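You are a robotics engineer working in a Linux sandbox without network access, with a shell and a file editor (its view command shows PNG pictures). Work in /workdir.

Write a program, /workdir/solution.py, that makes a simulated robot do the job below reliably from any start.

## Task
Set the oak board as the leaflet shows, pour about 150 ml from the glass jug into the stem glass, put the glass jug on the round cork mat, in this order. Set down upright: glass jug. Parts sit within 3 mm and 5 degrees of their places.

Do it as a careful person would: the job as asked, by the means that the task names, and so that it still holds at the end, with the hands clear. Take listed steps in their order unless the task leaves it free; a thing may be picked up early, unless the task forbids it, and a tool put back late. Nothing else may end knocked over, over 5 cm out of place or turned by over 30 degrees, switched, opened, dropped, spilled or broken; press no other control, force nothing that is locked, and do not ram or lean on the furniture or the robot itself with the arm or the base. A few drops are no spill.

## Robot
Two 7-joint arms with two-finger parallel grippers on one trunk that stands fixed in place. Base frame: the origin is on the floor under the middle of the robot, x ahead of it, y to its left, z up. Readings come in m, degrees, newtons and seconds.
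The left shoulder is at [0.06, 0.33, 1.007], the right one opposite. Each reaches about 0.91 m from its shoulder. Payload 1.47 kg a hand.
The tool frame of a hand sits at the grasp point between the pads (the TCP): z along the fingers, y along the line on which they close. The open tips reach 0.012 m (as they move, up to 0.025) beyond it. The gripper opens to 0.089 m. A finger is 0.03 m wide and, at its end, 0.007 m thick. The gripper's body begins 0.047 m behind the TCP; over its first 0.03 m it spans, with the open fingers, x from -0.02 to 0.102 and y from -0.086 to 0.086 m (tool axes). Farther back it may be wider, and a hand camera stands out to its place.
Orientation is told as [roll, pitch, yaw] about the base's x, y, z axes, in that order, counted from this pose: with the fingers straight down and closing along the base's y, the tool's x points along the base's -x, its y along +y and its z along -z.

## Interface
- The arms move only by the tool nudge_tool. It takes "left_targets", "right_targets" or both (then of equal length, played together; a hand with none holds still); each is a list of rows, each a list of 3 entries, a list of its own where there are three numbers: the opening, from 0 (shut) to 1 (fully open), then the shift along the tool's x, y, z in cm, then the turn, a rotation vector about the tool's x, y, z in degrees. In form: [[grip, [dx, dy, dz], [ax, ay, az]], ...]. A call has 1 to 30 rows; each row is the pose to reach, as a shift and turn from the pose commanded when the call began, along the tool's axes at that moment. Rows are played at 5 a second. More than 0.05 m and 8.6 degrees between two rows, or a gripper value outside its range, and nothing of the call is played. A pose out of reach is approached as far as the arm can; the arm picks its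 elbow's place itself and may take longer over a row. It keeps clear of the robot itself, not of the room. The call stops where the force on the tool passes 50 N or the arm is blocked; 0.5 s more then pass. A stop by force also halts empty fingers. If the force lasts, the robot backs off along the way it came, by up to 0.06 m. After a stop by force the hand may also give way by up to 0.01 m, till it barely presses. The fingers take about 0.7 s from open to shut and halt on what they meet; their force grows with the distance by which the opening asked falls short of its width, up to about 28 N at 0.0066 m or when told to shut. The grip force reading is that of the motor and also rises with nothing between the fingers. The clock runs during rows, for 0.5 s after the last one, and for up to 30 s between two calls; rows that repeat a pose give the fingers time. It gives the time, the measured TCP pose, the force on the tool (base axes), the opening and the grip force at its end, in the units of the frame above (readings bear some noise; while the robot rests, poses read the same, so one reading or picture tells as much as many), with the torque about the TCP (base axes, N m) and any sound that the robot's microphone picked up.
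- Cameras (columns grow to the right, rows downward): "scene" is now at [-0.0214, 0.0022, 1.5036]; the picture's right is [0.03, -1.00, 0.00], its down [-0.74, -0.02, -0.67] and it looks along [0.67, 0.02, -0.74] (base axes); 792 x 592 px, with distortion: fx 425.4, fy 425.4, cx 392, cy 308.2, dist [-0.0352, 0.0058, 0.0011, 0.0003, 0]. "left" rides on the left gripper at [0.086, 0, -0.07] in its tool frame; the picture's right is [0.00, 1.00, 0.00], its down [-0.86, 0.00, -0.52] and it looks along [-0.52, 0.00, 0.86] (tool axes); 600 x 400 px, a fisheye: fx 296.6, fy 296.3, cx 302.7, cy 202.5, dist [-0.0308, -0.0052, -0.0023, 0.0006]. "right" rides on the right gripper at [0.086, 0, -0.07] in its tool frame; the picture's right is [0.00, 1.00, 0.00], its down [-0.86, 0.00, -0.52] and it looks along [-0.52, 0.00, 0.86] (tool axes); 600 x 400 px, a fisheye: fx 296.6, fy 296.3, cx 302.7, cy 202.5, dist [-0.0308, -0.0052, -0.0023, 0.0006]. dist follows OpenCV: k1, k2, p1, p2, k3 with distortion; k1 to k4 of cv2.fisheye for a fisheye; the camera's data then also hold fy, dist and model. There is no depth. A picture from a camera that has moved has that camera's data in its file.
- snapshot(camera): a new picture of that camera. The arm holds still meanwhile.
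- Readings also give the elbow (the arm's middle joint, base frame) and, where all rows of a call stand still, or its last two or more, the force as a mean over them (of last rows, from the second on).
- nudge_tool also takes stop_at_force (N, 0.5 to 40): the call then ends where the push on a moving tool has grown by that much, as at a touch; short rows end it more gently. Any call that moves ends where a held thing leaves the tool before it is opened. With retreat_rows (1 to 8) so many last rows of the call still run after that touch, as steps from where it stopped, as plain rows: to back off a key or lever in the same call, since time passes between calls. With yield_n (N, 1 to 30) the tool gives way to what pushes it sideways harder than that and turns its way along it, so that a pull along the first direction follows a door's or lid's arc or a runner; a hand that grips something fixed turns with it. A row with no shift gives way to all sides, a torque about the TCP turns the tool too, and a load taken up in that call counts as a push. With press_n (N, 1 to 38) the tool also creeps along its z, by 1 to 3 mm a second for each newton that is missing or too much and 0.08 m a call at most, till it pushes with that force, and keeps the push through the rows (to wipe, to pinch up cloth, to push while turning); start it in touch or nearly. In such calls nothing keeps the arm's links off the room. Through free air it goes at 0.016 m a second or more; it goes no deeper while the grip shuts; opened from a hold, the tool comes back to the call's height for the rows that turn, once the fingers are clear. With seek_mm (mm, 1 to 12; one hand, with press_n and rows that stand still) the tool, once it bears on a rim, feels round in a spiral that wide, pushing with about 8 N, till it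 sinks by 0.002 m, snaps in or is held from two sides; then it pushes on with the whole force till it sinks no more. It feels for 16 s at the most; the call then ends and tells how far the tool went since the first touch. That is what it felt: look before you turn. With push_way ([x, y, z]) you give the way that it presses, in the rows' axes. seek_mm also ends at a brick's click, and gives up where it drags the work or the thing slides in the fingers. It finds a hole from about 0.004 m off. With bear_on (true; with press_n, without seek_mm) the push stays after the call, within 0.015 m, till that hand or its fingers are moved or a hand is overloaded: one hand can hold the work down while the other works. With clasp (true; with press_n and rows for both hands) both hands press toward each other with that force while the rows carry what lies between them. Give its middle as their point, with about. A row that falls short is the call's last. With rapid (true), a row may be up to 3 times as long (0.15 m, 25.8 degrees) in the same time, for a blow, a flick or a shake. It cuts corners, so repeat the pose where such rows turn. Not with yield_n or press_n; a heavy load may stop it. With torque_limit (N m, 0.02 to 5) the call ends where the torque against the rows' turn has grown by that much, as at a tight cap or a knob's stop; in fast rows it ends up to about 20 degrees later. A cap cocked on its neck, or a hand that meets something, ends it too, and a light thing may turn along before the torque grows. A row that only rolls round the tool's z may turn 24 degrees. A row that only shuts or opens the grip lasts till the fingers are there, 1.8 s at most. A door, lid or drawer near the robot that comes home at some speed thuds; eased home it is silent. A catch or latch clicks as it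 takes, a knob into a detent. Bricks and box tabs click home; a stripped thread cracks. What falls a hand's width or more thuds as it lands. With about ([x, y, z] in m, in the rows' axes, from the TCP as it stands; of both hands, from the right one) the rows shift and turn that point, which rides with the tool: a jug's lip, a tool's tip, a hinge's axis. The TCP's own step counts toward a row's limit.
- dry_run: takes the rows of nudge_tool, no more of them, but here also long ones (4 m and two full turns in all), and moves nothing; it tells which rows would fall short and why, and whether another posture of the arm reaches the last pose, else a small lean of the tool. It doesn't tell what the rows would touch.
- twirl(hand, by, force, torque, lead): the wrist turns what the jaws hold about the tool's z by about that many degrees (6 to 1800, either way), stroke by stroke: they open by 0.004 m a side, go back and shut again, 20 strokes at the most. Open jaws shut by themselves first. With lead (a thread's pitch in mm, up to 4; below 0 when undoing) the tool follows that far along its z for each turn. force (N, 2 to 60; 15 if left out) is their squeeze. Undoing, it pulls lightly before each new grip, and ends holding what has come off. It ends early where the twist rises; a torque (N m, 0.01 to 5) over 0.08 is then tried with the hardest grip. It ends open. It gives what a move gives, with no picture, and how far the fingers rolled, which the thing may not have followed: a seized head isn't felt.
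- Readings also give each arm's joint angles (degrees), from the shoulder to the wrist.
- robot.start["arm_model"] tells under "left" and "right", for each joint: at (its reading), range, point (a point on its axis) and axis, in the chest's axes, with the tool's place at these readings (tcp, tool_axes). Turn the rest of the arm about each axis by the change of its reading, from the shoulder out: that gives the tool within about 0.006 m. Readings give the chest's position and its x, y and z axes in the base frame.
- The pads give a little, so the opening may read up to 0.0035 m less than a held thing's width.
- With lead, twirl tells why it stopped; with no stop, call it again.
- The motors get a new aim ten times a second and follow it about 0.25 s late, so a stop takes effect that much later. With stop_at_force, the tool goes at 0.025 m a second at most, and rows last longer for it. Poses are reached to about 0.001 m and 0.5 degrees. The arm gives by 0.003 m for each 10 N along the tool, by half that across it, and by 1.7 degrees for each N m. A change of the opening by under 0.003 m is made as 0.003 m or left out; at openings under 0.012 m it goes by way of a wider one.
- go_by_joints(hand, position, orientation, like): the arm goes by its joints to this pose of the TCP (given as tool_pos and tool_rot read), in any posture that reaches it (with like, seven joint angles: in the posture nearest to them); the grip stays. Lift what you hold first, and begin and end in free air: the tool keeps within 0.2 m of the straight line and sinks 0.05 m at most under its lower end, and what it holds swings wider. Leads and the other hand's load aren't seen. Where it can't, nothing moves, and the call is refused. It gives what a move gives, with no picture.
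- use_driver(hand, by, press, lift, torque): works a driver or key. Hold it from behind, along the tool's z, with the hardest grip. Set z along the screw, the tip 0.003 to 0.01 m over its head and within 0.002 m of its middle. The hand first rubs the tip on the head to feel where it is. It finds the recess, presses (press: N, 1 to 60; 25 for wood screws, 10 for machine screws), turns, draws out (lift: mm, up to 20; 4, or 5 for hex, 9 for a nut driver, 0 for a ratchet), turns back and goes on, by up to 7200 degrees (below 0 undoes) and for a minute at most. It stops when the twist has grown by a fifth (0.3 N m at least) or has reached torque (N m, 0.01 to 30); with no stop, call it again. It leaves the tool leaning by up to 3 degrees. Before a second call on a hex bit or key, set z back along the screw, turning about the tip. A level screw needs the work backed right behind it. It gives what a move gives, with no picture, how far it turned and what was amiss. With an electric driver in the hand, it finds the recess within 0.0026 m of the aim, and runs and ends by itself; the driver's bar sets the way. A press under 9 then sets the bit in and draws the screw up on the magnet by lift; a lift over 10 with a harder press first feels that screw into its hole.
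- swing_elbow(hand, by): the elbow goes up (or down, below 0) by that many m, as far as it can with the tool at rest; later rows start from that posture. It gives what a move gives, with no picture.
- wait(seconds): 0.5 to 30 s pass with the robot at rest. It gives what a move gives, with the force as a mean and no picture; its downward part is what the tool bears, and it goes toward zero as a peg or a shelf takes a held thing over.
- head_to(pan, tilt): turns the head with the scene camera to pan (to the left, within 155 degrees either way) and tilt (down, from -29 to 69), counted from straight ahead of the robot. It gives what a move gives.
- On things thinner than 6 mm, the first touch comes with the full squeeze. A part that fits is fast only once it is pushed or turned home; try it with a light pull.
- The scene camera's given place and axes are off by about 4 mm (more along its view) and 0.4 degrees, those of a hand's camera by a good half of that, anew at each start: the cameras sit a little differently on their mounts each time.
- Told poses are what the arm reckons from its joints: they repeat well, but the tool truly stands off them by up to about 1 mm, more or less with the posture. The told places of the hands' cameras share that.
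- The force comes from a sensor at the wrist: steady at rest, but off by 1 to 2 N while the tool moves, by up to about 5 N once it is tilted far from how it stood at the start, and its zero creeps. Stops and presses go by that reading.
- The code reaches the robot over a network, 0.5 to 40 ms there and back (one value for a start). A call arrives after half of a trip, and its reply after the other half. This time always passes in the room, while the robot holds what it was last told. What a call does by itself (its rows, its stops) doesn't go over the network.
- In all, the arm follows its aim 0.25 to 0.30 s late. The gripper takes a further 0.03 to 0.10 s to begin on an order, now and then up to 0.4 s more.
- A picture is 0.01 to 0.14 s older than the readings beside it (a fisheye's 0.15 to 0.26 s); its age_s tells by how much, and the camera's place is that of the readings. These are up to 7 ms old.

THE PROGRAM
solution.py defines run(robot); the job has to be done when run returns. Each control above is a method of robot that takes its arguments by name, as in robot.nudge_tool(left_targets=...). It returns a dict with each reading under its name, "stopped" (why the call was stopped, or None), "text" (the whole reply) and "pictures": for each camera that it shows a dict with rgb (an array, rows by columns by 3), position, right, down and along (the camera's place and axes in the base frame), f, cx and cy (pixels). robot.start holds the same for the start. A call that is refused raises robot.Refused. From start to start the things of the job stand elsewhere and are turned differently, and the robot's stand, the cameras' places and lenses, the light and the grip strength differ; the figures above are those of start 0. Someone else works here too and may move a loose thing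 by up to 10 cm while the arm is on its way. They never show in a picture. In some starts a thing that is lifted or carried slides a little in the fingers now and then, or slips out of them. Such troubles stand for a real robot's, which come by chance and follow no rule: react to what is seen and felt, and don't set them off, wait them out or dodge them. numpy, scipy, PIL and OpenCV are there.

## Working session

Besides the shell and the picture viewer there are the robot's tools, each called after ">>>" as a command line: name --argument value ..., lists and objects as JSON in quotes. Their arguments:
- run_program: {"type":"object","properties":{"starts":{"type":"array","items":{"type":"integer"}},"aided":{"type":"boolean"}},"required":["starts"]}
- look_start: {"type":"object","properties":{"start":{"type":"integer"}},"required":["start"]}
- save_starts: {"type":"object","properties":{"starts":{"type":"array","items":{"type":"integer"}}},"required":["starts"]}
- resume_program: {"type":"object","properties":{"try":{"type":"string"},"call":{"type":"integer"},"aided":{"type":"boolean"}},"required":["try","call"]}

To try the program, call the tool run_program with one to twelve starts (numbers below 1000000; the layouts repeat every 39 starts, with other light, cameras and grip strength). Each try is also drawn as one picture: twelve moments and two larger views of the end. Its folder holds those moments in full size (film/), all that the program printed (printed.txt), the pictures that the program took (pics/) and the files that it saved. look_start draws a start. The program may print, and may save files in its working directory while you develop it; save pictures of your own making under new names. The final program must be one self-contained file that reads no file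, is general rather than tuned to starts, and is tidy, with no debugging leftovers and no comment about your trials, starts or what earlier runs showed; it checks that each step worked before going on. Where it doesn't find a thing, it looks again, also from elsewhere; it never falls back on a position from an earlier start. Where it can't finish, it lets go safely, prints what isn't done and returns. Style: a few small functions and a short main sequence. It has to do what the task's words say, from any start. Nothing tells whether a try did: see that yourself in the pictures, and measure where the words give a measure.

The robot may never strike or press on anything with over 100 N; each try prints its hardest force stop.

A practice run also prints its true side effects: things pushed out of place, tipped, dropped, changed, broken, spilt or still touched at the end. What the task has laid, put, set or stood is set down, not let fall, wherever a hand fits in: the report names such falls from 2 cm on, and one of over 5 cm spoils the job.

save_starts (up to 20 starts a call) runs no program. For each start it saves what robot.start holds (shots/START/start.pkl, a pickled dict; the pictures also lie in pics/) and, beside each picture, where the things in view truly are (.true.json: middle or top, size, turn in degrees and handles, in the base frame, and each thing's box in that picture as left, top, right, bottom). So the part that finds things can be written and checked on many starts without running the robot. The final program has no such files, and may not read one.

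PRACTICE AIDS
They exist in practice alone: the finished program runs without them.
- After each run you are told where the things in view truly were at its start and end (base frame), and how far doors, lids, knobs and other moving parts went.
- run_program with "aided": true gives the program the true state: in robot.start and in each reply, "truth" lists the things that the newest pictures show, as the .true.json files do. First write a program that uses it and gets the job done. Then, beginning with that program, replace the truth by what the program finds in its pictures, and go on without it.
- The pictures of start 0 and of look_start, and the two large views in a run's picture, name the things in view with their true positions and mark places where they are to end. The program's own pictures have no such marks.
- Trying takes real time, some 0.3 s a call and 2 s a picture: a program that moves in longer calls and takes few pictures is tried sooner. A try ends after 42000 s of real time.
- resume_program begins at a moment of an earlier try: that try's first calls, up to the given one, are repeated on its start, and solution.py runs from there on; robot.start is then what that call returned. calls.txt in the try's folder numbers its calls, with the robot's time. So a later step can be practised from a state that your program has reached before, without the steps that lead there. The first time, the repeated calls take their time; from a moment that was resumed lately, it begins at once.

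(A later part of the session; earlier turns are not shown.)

```bash
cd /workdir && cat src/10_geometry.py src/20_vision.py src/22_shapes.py
```

```text
"""Set the smoothie board as its leaflet shows, pour 150 ml, put the jug on the cork mat.

Lengths are in metres. A pose is a 4 x 4 matrix in the base frame; most helpers take stacks of them.
"""
from collections import namedtuple
from copy import copy
from functools import partial
from itertools import product

import cv2
import numpy as np
from numpy.linalg import inv, norm
from scipy.optimize import least_squares
from scipy.spatial import cKDTree
from scipy.spatial.transform import Rotation


class Trouble(Exception):
    """A step did not work. The message tells what was seen or felt; stray is a thing that has to be looked for."""

    def __init__(self, message, stray=None):
        super().__init__(message)
        self.stray = stray


# ---------------------------------------------------------------- geometry

def pose(rotvec=(0, 0, 0), place=(0, 0, 0)):
    rotvec, place = np.broadcast_arrays(np.asarray(rotvec, float), np.asarray(place, float))
    out = np.zeros(place.shape[:-1] + (4, 4))
    out[..., :3, :3] = Rotation.from_rotvec(rotvec.reshape(-1, 3).copy()).as_matrix().reshape(place.shape + (3,))
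    out[..., :3, 3], out[..., 3, 3] = place, 1
    return out


def shift(x=0.0, y=0.0, z=0.0):
    return pose(place=np.stack(np.broadcast_arrays(x, y, z), -1))


def turn(axis, degrees):
    return pose(np.radians(degrees)[..., None] * np.eye(3)["xyz".index(axis)])


def rotvec_of(poses):
    return Rotation.from_matrix(poses[..., :3, :3].reshape(-1, 3, 3)).as_rotvec().reshape(poses.shape[:-2] + (3,))


def carry(poses, points):
    """Points given in the frames of poses, told in the outer frame."""
    return points @ np.swapaxes(poses[..., :3, :3], -1, -2) + poses[..., None, :3, 3]


def unit(v):
    return v / (norm(v, axis=-1, keepdims=True) + 1e-12)


def grid(*ranges):
    return [g.ravel() for g in np.meshgrid(*ranges, indexing="ij")]


def apart(a, b):
    """Distance and angle (degrees) between poses."""
    return norm(a[..., :3, 3] - b[..., :3, 3], axis=-1), np.degrees(norm(rotvec_of(inv(a) @ b), axis=-1))


def tilt_of(poses):
    return np.degrees(np.arccos(np.clip(poses[..., 2, 2], -1, 1)))


def upright(placed):
    """The pose, set straight by the least turn."""
    return pose(np.radians(tilt_of(placed)) * unit(np.cross(placed[:3, 2], (0, 0, 1))), placed[:3, 3]) @ pose(rotvec_of(placed))


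def steps(corners, length=0.02, angle=6.0):
    """Poses along straight legs through the corners, without the first corner."""
    out = []
    for a, b in zip(corners, corners[1:]):
        far, wide = apart(a, b)
        count = int(max(np.max(far) / length, np.max(wide) / angle)) + 1
        twist, way = rotvec_of(inv(a) @ b), b[..., :3, 3] - a[..., :3, 3]
        out += [pose(place=way * t) @ a @ pose(twist * t) for t in np.arange(1, count + 1) / count]
    return np.array(out)


def hand_turn(heading, pitch, flip=0):
    """Fingers toward the heading and pitched down; the camera is on top, or below with flip 180."""
    return turn("z", heading) @ turn("y", np.add(pitch, 90)) @ turn("z", np.add(flip, 180))


Solid = namedtuple("Solid", "pose half soft", defaults=[False])  # a soft one is only kept out of where that can be done


def distance(solid, points):
    """Signed distance to a box (three half sizes), a cylinder (radius, half height) or a ball (radius)."""
    local = (points - solid.pose[:3, 3]) @ solid.pose[:3, :3]
    folded = 4 - len(solid.half)
    local = np.concatenate([norm(local[..., :folded], axis=-1, keepdims=True), local[..., folded:]], -1)
    out = np.abs(local) - solid.half
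    return norm(np.maximum(out, 0), axis=-1) + np.minimum(out.max(-1), 0)


def clearance(solids, balls, enough=0.05):
    """Least gap between the solids and each set of balls (x, y, z, radius), counted up to enough."""
    flat = balls.reshape(-1, 4)
    gap = np.full(len(flat), enough)
    for solid in solids:
        offset = flat[:, :3] - solid.pose[:3, 3]
        near = np.einsum("ij,ij->i", offset, offset) < (norm(solid.half) + flat[:, 3] + enough) ** 2
        gap[near] = np.minimum(gap[near], distance(solid, flat[near, :3]) - flat[near, 3])
    return gap.reshape(balls.shape[:-1]).min(-1)


def as_solids(balls):
    return [Solid(pose(place=ball[:3]), ball[3:]) for ball in balls.reshape(-1, 4)]


def carry_balls(poses, balls):
    centres = carry(poses, balls[:, :3])
    return np.concatenate([centres, np.broadcast_to(balls[:, 3:], centres.shape[:-1] + (1,))], -1)


# ---------------------------------------------------------------- seeing

NARROW, WIDE = (5, 3, 2, 1.2, 1.2), (10, 7, 5, 3, 2, 1.2, 1.2)  # pixels searched round an outline, round by round


class View:
    """A picture with its camera, and a mask of where it is free of the robot's own parts."""

    def __init__(self, picture):
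        axes = np.column_stack([picture["right"], picture["down"], picture["along"]])
        self.pose = pose(Rotation.from_matrix(axes).as_rotvec(), picture["position"])
        self.focal, self.centre = np.array([picture["f"], picture["fy"]]), np.array([picture["cx"], picture["cy"]])
        self.bend, self.fisheye = picture["dist"], picture["model"] == "fisheye"
        self.rgb = cv2.GaussianBlur(picture["rgb"].astype(np.float32), (0, 0), 0.6)
        self.soft = np.log(cv2.GaussianBlur(self.rgb, (0, 0), 1.2) + 20)
        self.free = cv2.erode(np.float32(cv2.blur(self.rgb, (5, 5)).max(-1) > 6), np.ones((9, 9)))
        self.free[-32:], self.hole = 0, None

    def pixels(self, local):
        """Pixels of points given in the camera's frame."""
        x, y, z = np.moveaxis(local, -1, 0)
        k = self.bend
        if self.fisheye:
            radius = np.hypot(x, y) + 1e-12
            angle = np.minimum(np.arctan2(radius, z), 1.5)
            scale = angle * np.polyval([k[3], k[2], k[1], k[0], 1], angle ** 2) / radius
            return np.stack([x * scale, y * scale], -1) * self.focal + self.centre
        x, y = x / np.maximum(z, 0.02), y / np.maximum(z, 0.02)
        square = x * x + y * y
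        scale = np.polyval([k[4], k[1], k[0], 1], square) + 2 * k[2] * y + 2 * k[3] * x
        return np.stack([x * scale + k[3] * square, y * scale + k[2] * square], -1) * self.focal + self.centre

    def project(self, points):
        return self.pixels((points - self.pose[:3, 3]) @ self.pose[:3, :3])

    def shows(self, points):
        """Whether points are in free sight; with a hole (middle of its rim, radius), those under it only through it."""
        seen = sample(self.free, self.project(points)) > 0.99
        if self.hole:
            (middle, radius), sight = self.hole, self.pose[:3, 3] - points
            depth = middle[2] - points[..., 2]
            crossing = points + sight * (depth / sight[..., 2])[..., None]
            seen &= (depth < 0) | (norm(crossing - middle, axis=-1) < radius - 0.001)
        return seen

    def hide(self, balls):
        """Mask the hull of the balls."""
        around = unit(np.column_stack(grid(*[(-1, 0, 1)] * 3)))
        local = carry(inv(self.pose), (balls[:, None, :3] + (balls[:, None, 3:] + 0.001) * around).reshape(-1, 3))
        if local[:, 2].min() > 0.02 and (self.fisheye or unit(local)[:, 2].min() > 0.4):
            cv2.fillConvexPoly(self.free, cv2.convexHull(np.int32(self.pixels(local))), 0)


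def sample(image, pixels):
    flat = pixels.reshape(-1, 2).astype(np.float32)
    padded = np.resize(flat, (len(flat) // 1024 + 1, 1024, 2))
    values = cv2.remap(image, padded, None, cv2.INTER_LINEAR).reshape((-1,) + image.shape[2:])
    return values[:len(flat)].reshape(pixels.shape[:-1] + image.shape[2:])


def edge_strength(view, pixels, normals, contrasts, offsets):
    """How strong an edge of the expected contrast (zero: any) is at offsets along each normal."""
    along = normals[..., ::-1] * (1, -1)
    spots = pixels[..., None, :] + offsets[:, None] * normals[..., None, :]
    inner, outer = (sum(sample(view.rgb, spots + (side * normals + t * along)[..., None, :]) for t in (-1.2, 0, 1.2))
                    for side in (-0.8, 0.8))
    step = 2 * (inner - outer) / (inner + outer + 120)
    signed = np.maximum(0, np.sum(step * unit(contrasts)[..., None, :], -1))
    sharp = np.where(contrasts.any(-1)[..., None], signed, norm(step, axis=-1))
    return sharp * (inner + outer + 120).mean(-1) / (inner + outer + 120).mean((-1, -2))[..., None]


def trace(view, shape, placed):
    """A shape's outline, placed in the camera's frame: points, pixels, outward normals and contrasts."""
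    points, tangents, contrasts = shape.outline(inv(placed)[:3, 3])
    pixels = view.pixels(carry(placed, points))
    normals = unit(view.pixels(carry(placed, points + 1e-4 * tangents)) - pixels)[:, ::-1] * (-1, 1)
    seen = view.shows(carry(view.pose @ placed, points))
    return points[seen], pixels[seen], normals[seen], contrasts[seen]


def align(sights, place, spread, spans=NARROW):
    """Fit parameters so that shapes lie on the edges in their views.

    sights are pairs of a view and a shape, place(x, view, shape) gives a shape's pose in the camera's
    frame, spread tells how far each parameter may be off. Gives x and the share of outline that was found.
    """
    spread = np.asarray(spread, float)
    x, share = np.zeros(len(spread)), 0.0
    for span in spans:
        offsets = np.arange(-2 * span, 2 * span + 0.01, 0.1 if span < 2 else 0.5)
        rows, misses, weights = [], [], []
        for view, shape in sights:
            points, pixels, normals, contrasts = trace(view, shape, place(x * spread, view, shape))
            strength = edge_strength(view, pixels, normals, contrasts, offsets)
            peak = (strength >= np.roll(strength, 1, 1)) & (strength > np.roll(strength, -1, 1))
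            peak[:, [0, -1]] = False
            worth = peak * strength ** 2 / (strength ** 2 + shape.faint ** 2)
            best = np.argmax(worth * strength ** 0.5 * np.exp(-0.5 * (offsets / span) ** 2), 1)
            moved = np.array([place((x + 0.01 * e) * spread, view, shape) for e in np.eye(len(x))])
            rows.append(100 * np.sum((view.pixels(carry(moved, points)) - pixels) * normals, -1).T)
            misses.append(offsets[best])
            weights.append(worth[np.arange(len(best)), best])
        rows, misses, weights = map(np.concatenate, (rows, misses, weights))
        step = np.zeros(len(x))
        for slack in (span, span / 2, span / 3, span / 3):
            trust = weights / (1 + ((misses - rows @ step) / slack) ** 2) ** 2
            step = np.linalg.solve(rows.T * trust @ rows + np.eye(len(x)), rows.T * trust @ misses - x)
        x = x + step
        share = np.sum(weights * (np.abs(misses - rows @ step) < 0.9)) / (len(weights) + 5)
    return x * spread, share


def nudge_of(x):
    """The small motion with shift x[:3] and turn x[3:] (degrees)."""
    return pose(np.radians(x[..., 3:6]), x[..., :3])


def likeness(shape, views, poses, count=None):
    """For each pose, how well the colours inside the shape stand out from those beside it (at most 1)."""
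    inside, outside, contrasts = (part[:count] for part in shape.probes)
    total, seen = 0.0, 0.5
    for view in views:
        faced = shape.facing(poses, view.pose[:3, 3])
        a, b = (view.project(carry(faced, points)) for points in (inside, outside))
        free = sample(view.free, a) * sample(view.free, b) > 0.99
        if view.hole:
            free &= view.shows(carry(faced, inside))
        step = np.sum((sample(view.soft, a) - sample(view.soft, b)) * contrasts, -1)
        total, seen = total + np.mean(free * np.clip(step, -1, 1), -1), seen + free.mean(-1)
    return total / seen


def sharpness(shape, views, placed):
    """How much edge lies right under the outline of a shape."""
    strength = np.concatenate([edge_strength(view, *trace(view, shape, inv(view.pose) @ placed)[1:], np.zeros(1)) for view in views])
    return np.sum(strength / (strength + shape.faint)) / (len(strength) + 5)


# ---------------------------------------------------------------- shapes
# A contrast weighs the step in log red, green and blue from beside a thing to inside it; a clear step makes 1.

ANY, DARKER, PALER, GREYER, PINKER = (0, 0, 0), (-0.9, -0.9, -0.9), (0, 0.5, 3), (-3, 0, 2), (1.4, -2.8, 1.4)
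REDDER, GREENER, WARMER, GLASSY, HAZY = np.array([2.2, -2.2, 0]), (-3.5, 3.5, 0), (7, 0, -7), (-10, 0, 14), (-4.5, 0, 14)


def circle(radius, z=0.0, centre=(0, 0)):
    """Points and tangents of a level circle, counter-clockwise as seen from above."""
    a = np.linspace(0, 2 * np.pi, int(1500 * radius) + 8, endpoint=False)
    return (np.column_stack([centre[0] + radius * np.cos(a), centre[1] + radius * np.sin(a), z + 0 * a]),
            np.column_stack([-np.sin(a), np.cos(a), 0 * a]))


def line(a, b, count=8):
    t = (np.arange(count)[:, None] + 0.5) / count
    return a + t * np.subtract(b, a), np.tile(unit(np.subtract(b, a)), (count, 1))


def polyline(corners, step):
    return [np.vstack(part) for part in zip(*(line(a, b, int(norm(b - a) / step)) for a, b in zip(corners, corners[1:])))]


def oblong(frame, width, depth):
    corners = np.array([(-1, 1, 0), (-1, -1, 0), (1, -1, 0), (1, 1, 0), (-1, 1, 0)]) * (width / 2, depth / 2, 0)
    return polyline(carry(frame, corners), (width + depth) / 48)


def mixed(parts, count):
    """So many rows of the parts, in an order that is well spread from the first row on."""
    rows = np.int32((0.3 + 0.618 * np.arange(count)) % 1 * len(parts[0]))
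    return [part[rows] for part in parts]


class Drawing:
    """A shape whose outline is the same from everywhere: strokes of (points, tangents, contrast)."""

    def __init__(self, strokes, faint=0.08):
        self.faint = faint
        self.parts = [np.concatenate([np.broadcast_to(s[i], s[0].shape) for s in strokes]) for i in range(3)]
        points, tangents, contrasts = mixed(self.parts, 80)
        beside = 0.007 * unit(np.cross(tangents, (0, 0, 1)))
        self.probes = points - beside, points + beside, contrasts

    def facing(self, poses, eye):
        return poses

    def outline(self, eye):
        return self.parts


class Plank(Drawing):
    """A slab's top edge and strokes on its top. The sides that face the eye show as a dark band under that edge."""

    def __init__(self, edge, strokes):
        super().__init__([edge, edge, *strokes])
        self.count = len(edge[0])

    def outline(self, eye):
        points, tangents, contrasts = (part.copy() for part in self.parts)
        near = np.flatnonzero(np.cross(tangents, eye - points)[:self.count, 2] < 0)
        points[near, 2], contrasts[near + self.count] = 0, 1
        return points, tangents, contrasts


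OPEN, LINE, CAP, RIM = range(4)


class Lathe:
    """A shape turned about z, from bands of (profile as (z, radius) in mm, contrast, lower end, upper end).
    An end is OPEN (not seen), a LINE on the near side, a solid CAP, or a glass RIM that is seen all round."""

    def __init__(self, bands, faint=0.08, step=0.002):
        self.faint, sides, rings = faint, [], []
        for profile, contrast, *ends in bands:
            z, radius = np.transpose(profile) / 1000
            for i, way, end in zip((0, -1), (-1, 1), ends):
                points, tangents = circle(radius[i], z[i])
                rings.append(np.column_stack([points, tangents, np.tile([way, end, *contrast], (len(points), 1))]))
            run = np.r_[0, np.cumsum(np.hypot(np.diff(z), np.diff(radius)))]
            at = np.arange(0.001, run[-1], step) + [[0], [-0.001], [0.001]]
            z, radius = np.interp(at, run, z), np.interp(at, run, radius)
            slope = (radius[2] - radius[1]) / (z[2] - z[1])
            sides.append(np.column_stack([z[0], radius[0], slope, np.tile(contrast, (len(slope), 1))]))
        self.sides, self.rings = np.vstack(sides), np.vstack(rings)
        rows = np.repeat(mixed([self.sides[self.sides[:, 3:].any(1)]], 34)[0], 2, 0)
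        z, radius, a = rows[:, 0], rows[:, 1], np.radians(np.resize([70, -70, 25, -25], len(rows)))
        inner, outer = 0.92 * radius - 0.002, np.sign(a) * (radius + 0.007)
        self.probes = np.column_stack([inner * np.cos(a), inner * np.sin(a), z]), np.column_stack([0 * z, outer, z]), rows[:, 3:]

    def facing(self, poses, eye):
        """The poses, spun so that their x points toward the eye."""
        toward = np.einsum("...ij,...i->...j", poses[..., :3, :2], eye - poses[..., :3, 3])
        return poses @ turn("z", np.degrees(np.arctan2(toward[..., 1], toward[..., 0])))

    def outline(self, eye):
        z, radius, slope = self.sides[:, :3].T
        cosine = (radius + slope * (eye[2] - z)) / (np.hypot(*eye[:2]) + 1e-9)
        shown = np.abs(cosine) < 1
        strokes = []
        for side in (1, -1):
            a = np.arctan2(eye[1], eye[0]) + side * np.arccos(cosine[shown])
            points = np.column_stack([radius[shown] * np.cos(a), radius[shown] * np.sin(a), z[shown]])
            outward = np.column_stack([np.cos(a), np.sin(a), -slope[shown]])
            strokes.append((points, unit(np.cross(eye - points, outward)), self.sides[shown, 3:]))
        points, tangents, (way, end) = self.rings[:, :3], self.rings[:, 3:6], self.rings[:, 6:8].T
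        sight = unit(eye - points)
        near, bare = np.sum(sight[:, :2] * unit(points[:, :2]), 1), (end == CAP) & (way * sight[:, 2] > 0)
        contrasts = self.rings[:, 8:] * np.where((end == RIM) | bare & (near > 0), 0, -way * np.sign(near))[:, None]
        shown = (end == RIM) | bare | (end != OPEN) & (near > 0.1)
        strokes.append((points[shown], tangents[shown], contrasts[shown]))
        return [np.concatenate(part) for part in zip(*strokes)]


class Lump(Lathe):
    """A convex turned shape of one colour: only its silhouette shows."""

    def outline(self, eye):
        sight = unit(eye - (0, 0, self.sides[:, 0].mean()))
        outward = unit(circle(0.04)[0]) @ np.linalg.svd(sight[None])[2][[1, 2, 0]]
        z, radius = self.sides[np.argmax(self.sides[:, :2] @ [outward[:, 2], norm(outward[:, :2], axis=1)], 0), :2].T
        points = np.column_stack([radius[:, None] * unit(outward[:, :2]), z])
        return points, np.cross(sight, outward), np.tile(self.sides[0, 3:], (len(z), 1))
```

```bash
cd /workdir && cat src/30_arm.py src/35_motion.py
```

```text
# ---------------------------------------------------------------- the arms

FULL_OPENING, SLACK, ROOM = 0.089, 0.012, 0.025  # slack: by how much the fingers open beyond a thing; room: kept on the way
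LENS = shift(0.086, 0, -0.07) @ turn("y", -31.13) @ turn("z", 90)
EASY_JOINTS = np.radians([[-70, 110], [-60, 95], [-50, 50], [25, 160], [-130, 130], [-80, 165], [0, 0]])
TRUNK = [Solid(shift(-0.1, 0, 1.1), (0.09, 0.5)), Solid(shift(-0.04, 0, 1.5), (0.1, 0.08)),
         Solid(shift(0.06, 0.33, 0.9), (0.085, 0.18)), Solid(shift(0.06, -0.33, 0.9), (0.085, 0.18))]


def tip_reach(opening):
    """How far the fingertips stand beyond the TCP; they swing on links 55 mm long."""
    return np.sqrt(0.055 ** 2 - (opening / 2 - 0.009) ** 2) - 0.03


def hand_balls(opening):
    """Balls that fill the fingers, their links, the body, the camera and the flange, in the tool frame."""
    y, z = opening / 2, tip_reach(opening)
    half = [(x, y + r, z - back, r) for back, r in ((0.003, 0.0035), (0.014, 0.0055), (0.025, 0.006), (0.036, 0.006))
            for x in (r - 0.016, 0, 0.016 - r)]
    half += [(0, y + 0.016, z - 0.052, 0.017), (0, 0.8 * y + 0.037, z - 0.072, 0.017), (0, y / 2 + 0.045, -0.08, 0.016),
             (0, 0.028, -0.069, 0.026), (0, 0.025, -0.1, 0.032)]
    middle = [(0, 0, -0.069, 0.026), (0.09, 0, -0.086, 0.026), (0.055, 0, -0.105, 0.016), (-0.04, 0, -0.098, 0.028),
              (0, 0, -0.14, 0.05), (0, 0, -0.2, 0.05), (0, 0, -0.25, 0.055)]
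    return np.vstack([half, np.multiply(half, (1, -1, 1, 1)), middle])


class Chain:
    """Kinematics of one arm, for stacks of joint angles (radians)."""

    def __init__(self, start, side):
        model = start["arm_model"][side]
        self.chest = pose(Rotation.from_matrix(np.transpose(start["chest axes"])).as_rotvec(), start["chest position"])
        self.zero, self.limits = np.radians(model["at"]), np.radians(model["range"])
        self.points, self.axes = np.array(model["point"]), unit(np.array(model["axis"]))
        self.tool = pose(Rotation.from_matrix(np.transpose(model["tool_axes"])).as_rotvec(), model["tcp"])
        self.samples = np.random.default_rng(0).uniform(*EASY_JOINTS.T, (40000, 7))
        self.index = cKDTree(self.key(self.forward(self.samples)[0]))

    @staticmethod
    def key(tools):
        return np.concatenate([tools[..., :3, 3] - 0.25 * tools[..., :3, 2], 0.2 * tools[..., :3, 2]], -1)

    def forward(self, q):
        """The tool's pose, and each joint's point and axis."""
        rot, origin = np.broadcast_to(self.chest[:3, :3], q.shape[:-1] + (3, 3)), self.chest[:3, 3]
        points, axes = [], []
        for j, (point, axis) in enumerate(zip(self.points, self.axes)):
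            points.append(rot @ point + origin)
            axes.append(rot @ axis)
            angle, cross = (q[..., j] - self.zero[j])[..., None, None], np.cross(np.eye(3), axis)
            rot = rot @ (np.eye(3) + np.sin(angle) * cross + (1 - np.cos(angle)) * (cross @ cross))
            origin = points[-1] - rot @ point
        frame = pose(place=origin)
        frame[..., :3, :3] = rot
        return frame @ self.tool, np.stack(points, -2), np.stack(axes, -2)

    def solve(self, q, goals, rounds=2):
        """The least change of q that reaches the goals, as the controller picks it, and whether it does."""
        for left in range(rounds, -1, -1):
            tools, points, axes = self.forward(q)
            miss = np.concatenate([goals[..., :3, 3] - tools[..., :3, 3], 0.3 * rotvec_of(goals @ inv(tools))], -1)
            if not left:
                return q, norm(miss, axis=-1) < 0.001
            rows = np.concatenate([np.cross(axes, tools[..., None, :3, 3] - points), 0.3 * axes], -1)
            step = (rows @ np.linalg.solve(np.swapaxes(rows, -1, -2) @ rows + 2e-5 * np.eye(6), miss[..., None]))[..., 0]
            q = q + step / np.maximum(1, np.abs(step).max(-1, keepdims=True) / 0.5)

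    def postures(self, goals, count=10):
        """Several postures for each goal, and which of them reach it."""
        q = self.samples[self.index.query(self.key(goals), count)[1]]
        tools, _, axes = self.forward(q)
        goals = goals[..., None, :, :]
        q[..., 6] = np.sum(rotvec_of(goals @ inv(tools)) * axes[..., 6, :], -1)
        q, reached = self.solve(q, goals, 7)
        return (q + np.pi) % (2 * np.pi) - np.pi, reached

    def follow(self, q, path):
        """The postures along a path of tool poses, and whether all of it is reached without a lurch."""
        trail, good = [q], True
        for goal in path:
            q, reached = self.solve(q, goal)
            good = good & reached & (np.abs(q - trail[-1]).max(-1) < 0.35)
            trail.append(q)
        return np.array(trail), good

    def strain(self, q):
        """How awkward a posture is: near a joint's end, stretched, or with the elbow swung far over."""
        room = np.degrees(np.minimum(q - self.limits[:, 0], self.limits[:, 1] - q).min(-1))
        room = np.minimum(room, np.degrees(q[..., 3]) - 24)
        return np.where(room < 4, np.inf, (np.maximum(0, 25 - room) / 18) ** 2 + 0.2 * q[..., 2] ** 2 + 0.05 * q[..., 4] ** 2)

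    def balls(self, q):
        """Balls that fill the upper arm (the first two), the forearm and the wrist."""
        _, points, axes = self.forward(q)
        shoulder, elbow, wrist = points[..., 1, :], points[..., 3, :], points[..., 5, :]
        bend = wrist + axes[..., 4, :] * 0.7 * np.sum((elbow - wrist) * axes[..., 4, :], -1, keepdims=True)
        centres = [(shoulder + points[..., 2, :]) / 2, elbow, bend, (2 * bend + wrist) / 3, (bend + 2 * wrist) / 3, wrist]
        radii = np.broadcast_to([[0.09], [0.095], [0.07], [0.06], [0.075], [0.075]], q.shape[:-1] + (6, 1))
        return np.concatenate([np.stack(centres, -2), radii], -1)



def finger_outline():
    """Edges of the open fingers that stand against the background in the hand's own picture."""
    edges = np.array([[(15, 50.9, 10.5), (15, 47.4, 10.5)], [(11, 44.4, 10.35), (-11, 44.4, 10.35)],
                      [(-15, 44.75, 8), (-15, 44.75, -22)], [(15, 52.1, 0), (15, 52.1, 10)],
                      [(15, 53.05, -22), (15, 53.05, -7)]])
    return Drawing([(*line(a / 1000, b / 1000, int(norm(b - a))), DARKER)
                    for a, b in [*edges, *edges[:, ::-1] * (1, -1, 1)]], faint=0.2)


class Arm:
    """One arm with its gripper and its camera."""

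    def __init__(self, robot, side):
        self.robot, self.side, self.chain = robot, side, Chain(robot.start, side)
        self.outward, self.dice = 1 if side == "left" else -1, np.random.default_rng(0)
        self.opening, self.held, self.hold, self.visited = FULL_OPENING, None, None, []
        self.read(robot.start)
        sight = View(robot.start["pictures"][side]), finger_outline()
        error, _ = align([sight], lambda x, *_: inv(LENS @ nudge_of(x)), [0.002] * 3 + [0.2] * 3, WIDE)
        self.lens = LENS @ nudge_of(error)

    def read(self, reply):
        turned = Rotation.from_euler("xyz", reply[f"{self.side}_tool_rot"], degrees=True)
        self.tool = pose(turned.as_rotvec(), reply[f"{self.side}_tool_pos"]) @ turn("y", 180)
        self.q, self.width = np.radians(reply[f"{self.side}_joint angles"]), reply[f"{self.side}_width"]
        self.squeeze, stopped = reply[f"{self.side}_finger_force"], reply.get("stopped")
        if self.held and ("left the tool" in (stopped or "") or self.width < 0.003):
            lost, self.held = self.held, None
            lost.pose = self.tool @ self.hold
            raise Trouble(f"the {lost.name} slipped out of the hand", lost)
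        return stopped

    def wait(self, seconds=0.5):
        self.read(self.robot.wait(seconds=seconds))

    def play(self, path, **options):
        """Run through the poses, five a second. Tells why it stopped, if it did."""
        for first in range(0, len(path), 30):
            rows = [[min(self.opening / FULL_OPENING, 1), list(100 * step[:3, 3]), list(np.degrees(rotvec_of(step)))]
                    for step in inv(self.tool) @ path[first:first + 30]]
            stopped = self.read(self.robot.nudge_tool(**{f"{self.side}_targets": rows}, **options))
            if stopped or apart(self.tool, path[:first + 30][-1])[0] > 0.008:
                return stopped or "out of reach"

    def move(self, *corners, length=0.02, angle=6.0, **options):
        """Go in straight legs through free air and come to rest."""
        stopped = self.play([*steps([self.tool, *corners], length, angle), corners[-1], corners[-1]], **options)
        far, wide = apart(self.tool, corners[-1])
        if stopped or far > 0.005 or wide > 3:
            raise Trouble(f"the {self.side} hand fell {1000 * far:.0f} mm and {wide:.0f} degrees short ({stopped})")

    def grip(self, opening):
        self.opening = opening
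        self.play([self.tool] * 3)

    def close_on(self, thing, width, grasp):
        """Grip a thing; a soft one step by step, until the fingers just feel it. The pads centre it between them."""
        for squeeze in thing.squeezes:
            self.grip(max(0, width - squeeze))
            self.wait()
            if self.squeeze > 0.45 and abs(self.width - width) < 0.002 + width / 10:
                off = inv(self.tool) @ thing.pose @ grasp
                self.held, self.hold = thing, pose(rotvec_of(off) * (0, 1, 0), off[:3, 3] * (1, 0, 1)) @ inv(grasp)
                return
            self.grip(max(width, self.width) + SLACK)
        raise Trouble(f"the fingers did not find the {thing.name}")

    def foot(self):
        return (self.tool @ self.hold)[:3, 3]

    def steer(self, foot, length=0.002, **options):
        """Shift the held thing so that its foot comes to that point. Gives how far above that it ends."""
        goal = pose(place=foot - self.foot()) @ self.tool
        self.play(steps([self.tool, goal], length), **options)
        self.wait()
        return self.foot()[2] - foot[2]

    def load(self):
        return carry_balls(self.hold, self.held.balls()) if self.held else np.zeros((0, 4))

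    def balls(self, q, hand=None):
        hand = np.vstack([hand_balls(self.width), self.load()]) if hand is None else hand
        return np.concatenate([self.chain.balls(q), carry_balls(self.chain.forward(q)[0], hand)], -2)

    def solids(self):
        hand = hand_balls(self.width)
        rough = np.vstack([(0, 0, 0, 0.02 + self.width / 2), hand[hand[:, 3] > 0.01] + (0, 0, 0, 0.008), self.load()])
        return as_solids(self.balls(self.q, rough))

    def gap(self, q, solids, hand=None):
        balls = self.balls(q, hand)
        return np.minimum(clearance(solids, balls), clearance(TRUNK, balls[..., 2:, :]))

    def leg_gap(self, a, b, solids):
        """The least gap on joint moves from a to b; negative where the tool strays further than the robot lets it."""
        share = np.linspace(0, 1, 28)[:, None, None]
        trail = a + (b - a) * share
        if not trail.size:
            return np.zeros(0)
        places = self.chain.forward(trail)[0][..., :3, 3]
        stray = norm(places - places[0] - (places[-1] - places[0]) * share, axis=-1).max(0)
        sink = places[[0, -1], :, 2].min(0) - places[..., 2].min(0)
        return np.where((stray < 0.18) & (sink < 0.04), self.gap(trail, solids).min(0), -1)

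    def route(self, q, solids, wary):
        """Postures that lead to q by joint moves well clear of the solids (if wary, of the soft ones too), or None."""
        ends = np.array([self.q, q])
        balls = self.balls(ends)
        solids = [solid for solid in solids if not solid.soft or wary and clearance([solid], balls).min() > ROOM]
        margin = min(ROOM, *self.gap(ends, solids) - 0.003)
        if self.leg_gap(self.q, q[None], solids)[0] > margin:
            return [q]
        for spread in (0.15, 0.25, 0.35, 0.5, 0.7, 0.7):
            vias = self.q + (q - self.q) * self.dice.uniform(0, 1, (100, 1)) + self.dice.normal(0, spread, (100, 7))
            vias = np.vstack([vias, *self.visited[-6:]])
            vias = vias[np.isfinite(self.chain.strain(vias)) & (self.gap(vias, solids) > margin)]
            a, b = grid(np.flatnonzero(self.leg_gap(self.q, vias, solids) > margin), np.flatnonzero(self.leg_gap(vias, q, solids) > margin))
            length = norm(vias[a] - self.q, axis=1) + norm(vias[b] - vias[a], axis=1) + norm(q - vias[b], axis=1) + 2 * (a != b)
            pairs = np.column_stack([a, b])[np.argsort(length)[:100]]
            pairs = pairs[self.leg_gap(vias[pairs[:, 0]], vias[pairs[:, 1]], solids) > margin]
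            if len(pairs):
                return [*vias[list(dict.fromkeys(pairs[0]))], q]

    def swing(self, q, splits=3):
        """One joint move; what the robot refuses as a whole is asked for in halves."""
        goal = self.chain.forward(q)[0]
        angles = Rotation.from_rotvec(rotvec_of(goal @ turn("y", 180))).as_euler("xyz", degrees=True)
        try:
            stopped = self.read(self.robot.go_by_joints(hand=self.side, position=list(goal[:3, 3]),
                                                        orientation=list(angles), like=list(np.degrees(q))))
        except self.robot.Refused as refusal:
            stopped = self.swing((self.q + q) / 2, splits - 1) or self.swing(q, splits - 1) if splits else refusal
        if stopped:
            raise Trouble(f"the {self.side} arm did not get there ({stopped})")

    def jump(self, postures, solids):
        """Go to the first of the postures to which there is a free way."""
        route = next(filter(None, (self.route(q, solids, wary) for q in postures for wary in (True, False))), None)
        if route is None:
            raise Trouble(f"no free way for the {self.side} arm")
        for q in route:
            self.visited.append(self.q)
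            self.swing(q)
        self.wait()

    def reach(self, goals, solids, cost=0.0):
        """Go to whichever of the goals comes easiest."""
        q, reached = self.chain.postures(goals, 4)
        cost = np.reshape(cost, (-1, 1)) + self.chain.strain(q) + 0.4 * np.abs(q - self.q).max(-1)
        able = reached & np.isfinite(cost)
        hard = [solid for solid in solids if not solid.soft]
        able[able] = self.gap(q[able], hard) > ROOM + 0.005
        q, cost = q[able], cost[able] + 3 * (self.gap(q[able], solids) < ROOM + 0.005)
        some = np.argsort(cost)[np.unique(np.int32(np.linspace(0, 1, 60, endpoint=False)[:len(q)] ** 2 * len(q)))]
        blocked = self.leg_gap(self.q, q[some], hard) < ROOM
        self.jump([*q[some[np.argsort(cost[some] + 1.5 * blocked)[:9:3]]], *q[some[~blocked][:1]]], solids)

    def rest(self, solids):
        goals = shift(0.45, 0.5 * self.outward, 1.1) @ hand_turn(np.arange(0, 360, 45), 90)
        if not self.held and apart(self.tool, goals[0])[0] > 0.02:
            self.reach(goals, solids)

    def mask(self, view):
        balls = np.vstack([carry_balls(self.tool, hand_balls(self.width)), self.chain.balls(self.q)])
        for part in np.split(balls, [12, 14, 17, 29, 31, *range(34, len(balls))]):
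            view.hide(part)

    def look(self):
        view = View(self.robot.snapshot(camera=self.side)["pictures"][self.side])
        view.pose = self.tool @ self.lens
        self.mask(view)
        return view

    def peek(self, spot, reach, elevation, solids, across=()):
        """A picture of the spot from about that distance and elevation, with little in the way, and across those directions."""
        heading, higher, further, roll = grid(np.arange(-120, 121, 15), (0, 12, 24), (1, 1.35, 1.8), (0, 90, 180, 270))
        cameras = pose(place=spot) @ hand_turn(heading, elevation + higher, roll) @ shift(z=-reach * further)
        sights = cameras[:, :3, 2]
        lines = np.insert(spot - sights[:, None] * np.arange(0.02, 0.2, 0.015)[:, None], 3, 0.02, 2)
        tall = [solid for solid in solids if not solid.soft and distance(solid, spot) > 0 and solid.pose[2, 3] > TABLE + 0.015]
        hidden = clearance(tall, lines[:, :, None]) < 0
        alike = sum(np.abs(sights @ unit(direction)) ** 3 for direction in across)
        tools = cameras @ turn("x", -6) @ inv(LENS)
        low = tools[:, 2, 3] < 2 * spot[2] - TABLE + 0.02
        self.reach(tools, solids, higher / 20 + 2 * further + np.minimum(0.6 * hidden.sum(1), 3) + 5 * alike + low + self.dice.uniform(0, 0.5, len(low)))
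        return self.look()
```

```bash
cd /workdir && cat src/38_things.py
```

```text
# ---------------------------------------------------------------- the things of the job

TABLE, BOARD_TOP, HOLE_DEPTH = 0.74, 0.024, 0.014
HOLES = {"sesame jar": (0, 40, 41), "hemp jar": (62, 40, 41), "chia jar": (124, 40, 41), "goji dish": (112, -34, 55),
         "strawberry": (50, -38, 33.5), "scoop": (-4, -38, 13), "glass": (-100, 0, 69.75),
         "red straw": (-44, 56, 8.9), "green straw": (-44, -56, 8.9)}  # x, y and width in mm, as on the leaflet
LEVEL = np.array([1, 1, 0.02, 0.02, 0.02, 1])  # share of the leeway that a thing has as it slides on the table
Grips = namedtuple("Grips", "width tools")


def grips(width, heights, pitches, inset, aside=0.0, flips=(0, 180)):
    """Tool poses in a thing's frame: its axis, at those heights, lies inset behind the fingertips."""
    height, pitch, flip = grid(heights, pitches, flips)
    return Grips(width, shift(z=height) @ hand_turn(0, pitch) @ shift(aside, 0, inset - tip_reach(width)) @ turn("z", flip))


def drum(radius, bottom, top):
    return Solid(shift(z=(bottom + top) / 2), (radius, (top - bottom) / 2))


def slab(width, depth, height):
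    return Solid(shift(z=height / 2), (width / 2, depth / 2, height / 2))


class Thing:
    """Something on the table. Its frame is at its foot, with z along its axis.

    rests: the ways it can lie, as (tilt, height of its middle, number of headings to try).
    leeway: how far a guess of its pose may be off (m and degrees). props: where along it small stands hold it up.
    holds: the grips, best kind first. squeezes: by how much less than its width to shut. wobble: the tilt from which it rights itself.
    ends: its frames that look alike. drop: how far above its seat it may be let go. play: how far from its seat it may show.
    plain: the share of its outline that shows at the least in close views.
    """
    leeway, props, squeezes, wobble = (0.004, 0.004, 0.004, 6, 6, 6), (), (FULL_OPENING,), 5
    ends, drop, play, plain = np.eye(4)[None], 0.0, 0.003, 0.37

    def __init__(self, name):
        self.name, self.pose = name, None

    def solids(self):
        return [] if self.pose is None else [Solid(self.pose @ part.pose, part.half) for part in self.body]

    def balls(self):
        radius = max(part.half[0] for part in self.body)
        return np.array([(0, 0, z, 1.1 * radius) for z in np.linspace(0.7 * radius, self.height - 0.7 * radius, 9)])

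    def middle(self, poses):
        return (poses @ shift(z=self.height / 2))[..., :3, 3]

    def nudged(self, poses, x):
        middle = self.middle(poses)
        return pose(place=middle) @ nudge_of(x) @ pose(place=-middle) @ poses

    def fit(self, views, guess, spans=NARROW, loose=1.0):
        """The pose near the guess whose outline lies on the edges, and the share of the outline that does."""
        x, share = align([(view, self.shape) for view in views],
                         lambda x, view, _: inv(view.pose) @ self.nudged(guess, x), np.multiply(self.leeway, loose), spans)
        return self.nudged(guess, x), share

    def best_fit(self, views, guesses, loose=1.0):
        """The best of the fits from the guesses; the first guess is the likeliest."""
        fits = [self.fit(views, guess, WIDE, loose) for guess in guesses]
        return max(fits, key=lambda fit: fit[1] + likeness(self.shape, views, fit[0]) / 2 + 0.03 * (fit is fits[0]))

    def score(self, views, poses):
        return likeness(self.shape, views, poses)

    def ways(self):
        """All ways to rest, with the middle over the origin."""
        return np.concatenate([shift(z=middle) @ turn("z", np.arange(count) * 360 / count) @ turn("y", tilt)
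                               for tilt, middle, count in self.rests]) @ shift(z=-self.height / 2)

    def search(self, views, spots, hunches=np.zeros((0, 4, 4))):
        """The best fit among the hunches and all ways to rest on the spots."""
        poses = (pose(place=spots)[:, None] @ self.ways()).reshape(-1, 4, 4)
        for count, keep in ((6, 30000), (18, 5000)):
            poses = poses[np.argsort(-likeness(self.shape, views, poses, count))[:keep]]
        poses = poses[np.argsort(-self.score(views, poses))[:1000]]
        marks = np.hstack([self.middle(poses), 0.02 * poses[:, :3, 2], 0.02 * poses[:, :3, 0]])
        poses = poses[~np.tril(norm(marks - marks[:, None], axis=-1) < 0.02, -1).any(1)][:24]
        dice = np.random.default_rng(0)
        for size in (0.9, 0.7, 0.5, 0.4, 0.3):
            tries = self.nudged(poses, dice.normal(0, self.leeway, (30, 1, 6)) * LEVEL * np.linspace(0, size, 30)[:, None, None])
            poses = tries[likeness(self.shape, views, tries).argmax(0), np.arange(len(poses))]
        return max((self.fit(views, guess) for guess in (*poses, *hunches)),
                   key=lambda fit: self.score(views, fit[0]) * fit[1])

    def study(self, views):
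        """Take from close views what a plain fit doesn't tell."""
        if tilt_of(self.pose) < self.wobble:
            self.pose, _ = self.fit(views, upright(self.pose @ shift(z=self.height / 2)) @ shift(z=-self.height / 2),
                                    loose=(1, 1, 1, 0.01, 0.01, 0.01))


class Flat(Thing):
    leeway, plain = (0.005, 0.005, 0.0005, 0.1, 0.1, 2), 0.2

    def seats(self, thing):
        """Whether the thing is at its place."""
        return norm(thing.middle(thing.pose) - thing.middle(self.seat(thing))) < thing.play and tilt_of(thing.pose) < 4.5

    def hole(self, thing):
        """The middle of the rim and the radius of the hole that takes the thing, if there is one."""
        if thing.name in HOLES:
            return self.seat(thing)[:3, 3] + (0, 0, HOLE_DEPTH), HOLES[thing.name][2] / 2000


class Board(Flat):
    height, rests, body = BOARD_TOP, [(0, BOARD_TOP / 2, 60)], [slab(0.32, 0.16, BOARD_TOP)]
    rims = [(*circle(width / 2000, BOARD_TOP, (x / 1000, y / 1000)), DARKER) for x, y, width in HOLES.values()]
    shape = Plank((*oblong(shift(z=BOARD_TOP), 0.32, 0.16), (3, 0, -6)), rims + 3 * [rim for rim in rims if len(rim[0]) < 20])

    def seat(self, part):
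        """Where the part ends; its x points to the board's front edge."""
        x, y, _ = np.divide(HOLES[part.name], 1000)
        return self.pose @ shift(x, y, BOARD_TOP - HOLE_DEPTH) @ turn("z", -90)


class GreyMat(Flat):
    height, rests, body = 0.008, [(0, 0.004, 31)], [slab(0.24, 0.26, 0.008)]
    shape = Drawing([(*oblong(shift(z=0.006), 0.24, 0.26), GREYER)])


class CorkMat(Flat):
    height, rests, body = 0.008, [(0, 0.004, 1)], [drum(0.06, 0, 0.008)]
    shape = Drawing([(*circle(0.061, 0.004), WARMER)], faint=0.03)

    def seat(self, _):
        return self.pose @ shift(z=self.height)


class Leaflet(Thing):
    leeway, plain, sheet = Flat.leeway, Flat.plain, shift(z=0.003) @ turn("x", 60.5) @ shift(y=0.15)
    height, rests, shape = 0, [(0, 0, 60)], Drawing([(*oblong(sheet, 0.42, 0.3), PALER)])
    body = [Solid(sheet, (0.22, 0.16, 0.01)), Solid(shift(0, 0.12, 0.06), (0.21, 0.06, 0.06))]


class Jar(Thing):
    height, rests, body = 0.0845, [(0, 0.042, 1), (90, 0.02, 18)], [drum(0.02, 0, 0.0845)]
    holds, plain = [grips(0.04, (0.05, 0.062), range(-45, 91, 15), 0.007)], 0.25
    labels = {"sesame jar": (PALER, (0.05, 0.2, 0.38)), "hemp jar": (GREENER, (-0.4, -0.03, -0.05)),
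              "chia jar": (DARKER, (-0.68, -0.48, -0.16))}  # contrast to the background, log colour over the cork's

    def __init__(self, name):
        super().__init__(name)
        self.shape = Lathe([([(29, 20.2), (57, 20.2)], self.labels[name][0], LINE, LINE),
                            ([(68, 16.6), (84.5, 17.7)], WARMER, LINE, CAP), ([(11, 16.6), (27, 16.6)], ANY, LINE, OPEN)])
        inside, outside, contrasts = self.shape.probes
        own = np.arange(len(inside)) % 6 < 2  # these set the glass against the jar's own cork, whatever lies behind
        outside[own], contrasts[own] = inside[own] * (0.9, 0.9, 0) + (0, 0, 0.078), (-4, 0, 4)
        inside[own, 2] = np.resize([0.05, 0.05, 0.02, 0.02, 0.06, 0.06], own.sum())

    def score(self, views, poses):
        """Nothing counts where the label is more like another jar's."""
        points, tint, seen = self.shape.probes[0], 0.0, 1e-6
        for view in views:
            pixels = view.project(carry(self.shape.facing(poses, view.pose[:3, 3]), points))
            colours, free = sample(view.soft, pixels), sample(view.free, pixels).mean(-1, keepdims=True) > 0.8
            label, cork = (np.median(colours[..., part, :], -2) for part in (abs(points[:, 2] - 0.043) < 0.014, points[:, 2] > 0.065))
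            tint, seen = tint + free * (label - cork), seen + free
        off = (tint / seen)[..., None, :] - [colour for _, colour in self.labels.values()]
        nearest = norm(off - 0.65 * off.mean(-1, keepdims=True), axis=-1).argmin(-1)
        return super().score(views, poses) * (nearest == list(self.labels).index(self.name))


class Dish(Thing):
    height, rests, body = 0.044, [(0, 0.022, 1), (14, 0.023, 6)], [drum(0.027, 0, 0.044)]
    holds = [grips(0.054, (0.031, 0.038), range(45, 91, 15), 0.008)]
    shape = Lathe([([(4, 23.6), (39, 23.6)], 1.5 * REDDER, LINE, OPEN), ([(0, 27), (44, 27)], ANY, CAP, CAP)], 0.05)


class Strawberry(Thing):
    height, rests = 0.027, [(0, 0.0135, 1), (45, 0.015, 8), (120, 0.012, 8)]
    body = [drum(0.0145, 0, 0.012), drum(0.0125, 0.012, 0.027)]
    leeway, squeezes = (0.004, 0.004, 0.004, 25, 25, 25), np.arange(0.0005, 0.0031, 0.0005)
    wobble, drop, play = 20, 0.018, 0.004
    holds = [grips(0.029, (0.008, 0.01), range(-45, 91, 15), 0.004, 0.008), grips(0.025, (0.017,), (90,), 0.001)]
    shape = Lump([([(-0.6, 9.7), (0, 10.5), (2, 12.5), (4, 13.6), (7, 14.2), (12, 13.4), (15.5, 12), (19, 10), (22, 7.7),
                    (25, 4.9), (26.5, 2.6), (27.1, 0.5)], REDDER / 2.2, OPEN, OPEN)], step=0.0005)

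    def search(self, views, *where):
        """It is nearly round, so every way that it may lie is fitted."""
        centre = (super().search(views, *where)[0] @ shift(z=0.011))[:3, 3]
        guesses = pose(rotvec_of(self.ways()), centre) @ shift(z=-0.011)
        return max((self.fit(views, guess) for guess in guesses), key=lambda fit: sharpness(self.shape, views, fit[0]))


class Scoop(Thing):
    """The half-open bowl faces along its x."""
    height, rests, body = 0.092, [(88, 0.01, 30)], [drum(0.006, 0, 0.058), drum(0.01, 0.058, 0.092)]
    holds = [grips(0.012, (0.036, 0.04), range(45, 66, 10), 0.006, -0.012, 180),
             grips(0.012, (0.036, 0.04), range(15, 66, 10), 0.006, -0.012),
             grips(0.012, (0.036, 0.043), range(15, 66, 10), 0.004, -0.015)]
    props, plain, top = (0.015, 0.05), 0.5, grips(0.0204, (0.084,), range(45, 91, 15), 0.007)
    shape = Lathe([([(0, 6), (57, 6), (61, 7.3), (64, 10), (79, 10.2), (92, 9)], (1, 1.5, -0.7), CAP, OPEN)])
    shape.sides[:, 3:] = shape.rings[:, 8:] = ANY  # its colour helps to find it on a mat, but not against the board
    arc = carry(turn("z", np.arange(60, 301, 30)), np.array([(0.009, 0, 0.092)]))[:, 0]
    cut = np.array([(5.2, 8.2, 65), (5.3, 8.8, 79), (4.6, 7.7, 92)]) / 1000
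    lip = Drawing([(*polyline(arc, 0.0005), ANY), (*polyline(cut, 0.001), ANY), (*polyline(cut * (1, -1, 1), 0.001), ANY)], 0.15)

    def study(self, views):
        self.pose = max(self.pose @ turn("z", np.arange(0, 360, 1.5)), key=lambda spun: sharpness(self.lip, views, spun))


class Glass(Thing):
    height, rests, plain = 0.17, [(0, 0.085, 1)], 0.29
    body = [drum(0.035, 0, 0.004), drum(0.005, 0, 0.072), drum(0.027, 0.072, 0.085), drum(0.0345, 0.085, 0.17)]
    holds = [grips(0.01, (0.042, 0.05), (15, 25, 35), 0.012), grips(0.069, (0.115,), range(15, 76, 15), 0.012)]
    bowl = np.array([(75.6, 14.6), (79, 21), (88, 28.5), (98, 32.4), (110, 34.3), (122, 34.7), (134, 34.4), (146, 33.4), (170, 31.5)])
    shape = Lathe([(bowl, HAZY, OPEN, OPEN), ([(12, 4.8), (68, 4.8)], HAZY, OPEN, OPEN),
                   ([(1.3, 34.4), (2, 34.4)], ANY, RIM, OPEN)], 0.02)
    inside = np.array([(74, 4), (75.5, 11), (78, 17), (82, 22.2), (88, 26.6), (98, 30.6), (110, 32.6), (122, 33), (134, 32.7), (170, 29.9)])

    def filling(self, view):
        """The millilitres in it, from how far up its far wall is pink."""
        z, around = np.arange(74, 170, 0.25), np.radians(np.arange(120, 241, 8))[:, None]
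        radius = np.interp(z, *self.inside.T)
        wall = np.stack([radius * np.cos(around), radius * np.sin(around), z + 0 * around], -1) / 1000
        pink = sample(view.soft, view.project(carry(self.shape.facing(self.pose, view.pose[:3, 3]), wall))) @ PINKER > 0.3
        level = np.argmax(np.cumsum(pink.mean(0) - 0.55))
        return np.pi * np.sum(radius[:level] ** 2) * 0.25 / 1000


class Straw(Thing):
    height, rests, body = 0.19, [(90, 0.01, 25)], [drum(0.004, 0, 0.19)]
    holds = [grips(0.008, (0.065, 0.08, 0.1), range(10, 71, 10), 0.0065, -0.009, 180),  # the camera has to see its foot
             grips(0.008, (0.12, 0.175), range(10, 81, 10), 0.0065, -0.009, 180),
             grips(0.008, (0.06, 0.09, 0.12, 0.175), range(10, 61, 10), 0.003, -0.015, 180)]
    leeway, props, plain = (0.003, 0.003, 0.004, 2, 2, 2), (0.042, 0.148), 0.3
    squeezes = (0.0008, 0.001, 0.001, 0.0011, 0.0012, 0.0013, 0.0014)
    ends = shift(z=(0, height)) @ turn("x", (0, 180))

    def __init__(self, name, colour):
        super().__init__(name)
        borders = np.r_[0, (11.4 + 15.2 * np.arange(12)[:, None] + (-2.65, 2.65)).ravel(), 190]
        self.shape = Lathe([([(a, 4), (b, 4)], colour, LINE, LINE) for a, b in borders.reshape(-1, 2)])
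        inside, outside, _ = self.shape.probes  # some set the last stripes against where the next ones would be
        inside[::3, 2] = np.resize((0.0045, 0.1855), len(inside[::3]))
        outside[::3] = inside[::3] + np.sign(inside[::3, 2:] - 0.1) * (0, 0, 0.0152)

    def fit(self, views, guess, spans=NARROW, loose=1.0):
        """The stripes repeat, so with several views a fit is also slid along itself."""
        slid = super().fit(views, guess, spans, loose)[0] @ shift(z=np.arange(-40, 41) / 1000 * (len(views) > 1))
        return super().fit(views, slid[np.argmax(self.score(views, slid))], (2, 1.2, 1.2), loose)

    def study(self, views):
        self.pose = min(self.pose @ self.ends, key=tilt_of)


class Jug(Thing):
    """The spout points along its x."""
    height, rests, plain = 0.12, [(0, 0.06, 1)], 0.33
    handle = np.array([(-41, 0, 104), (-60, 0, 103), (-67.5, 0, 95), (-68.3, 0, 52), (-65, 0, 42), (-58, 0, 38), (-39, 0, 29.5)]) / 1000
    body = [drum(0.036, 0, 0.12), drum(0.038, 0.1, 0.12), Solid(shift(0.038, 0, 0.112), (0.01,)),
            *(Solid(pose(place=point), (0.0065,)) for point in polyline(handle, 0.006)[0])]
    holds = [grips(0.072, (0.05, 0.068), (5, 15, 25), 0.012), grips(0.074, (0.09, 0.1), range(45, 91, 15), 0.012)]
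    shape = Lathe([([(4, 31.5), (60, 33.2)], 1.5 * REDDER, LINE, OPEN), ([(85, 36.7), (120, 37.9)], HAZY, OPEN, RIM)], 0.03)
    drained = Lathe(4 * [([(4, 31.5), (16, 31.9)], PINKER, LINE, OPEN)] + [([(45, 35.3), (120, 37.9)], HAZY, OPEN, RIM)], 0.03)

    def balls(self):
        return np.vstack([super().balls(), np.insert(self.handle, 3, 0.01, 1)])

    def study(self, views):
        """The handle shows as two thin bright lines."""
        super().study(views)
        spun, shine = self.pose @ turn("z", np.arange(360)), 0.0
        points, tangents = polyline(self.handle, 0.002)
        middles, along = carry(spun, points), carry(pose(rotvec_of(spun)), tangents)
        for view in views:
            aside = np.multiply.outer((1, -1), unit(np.cross(along, middles - view.pose[:3, 3])))
            inner, on, outer = (sample(view.soft, view.project(middles + r * aside)) @ GLASSY for r in (0.0023, 0.0053, 0.0083))
            ridge = np.clip(np.minimum(on - outer, on - inner + 0.1), -0.1, 0.3)
            shine = shine + np.mean(ridge * sample(view.free, view.project(middles)), (0, 2))
        self.pose = spun[np.argmax(shine)]
```

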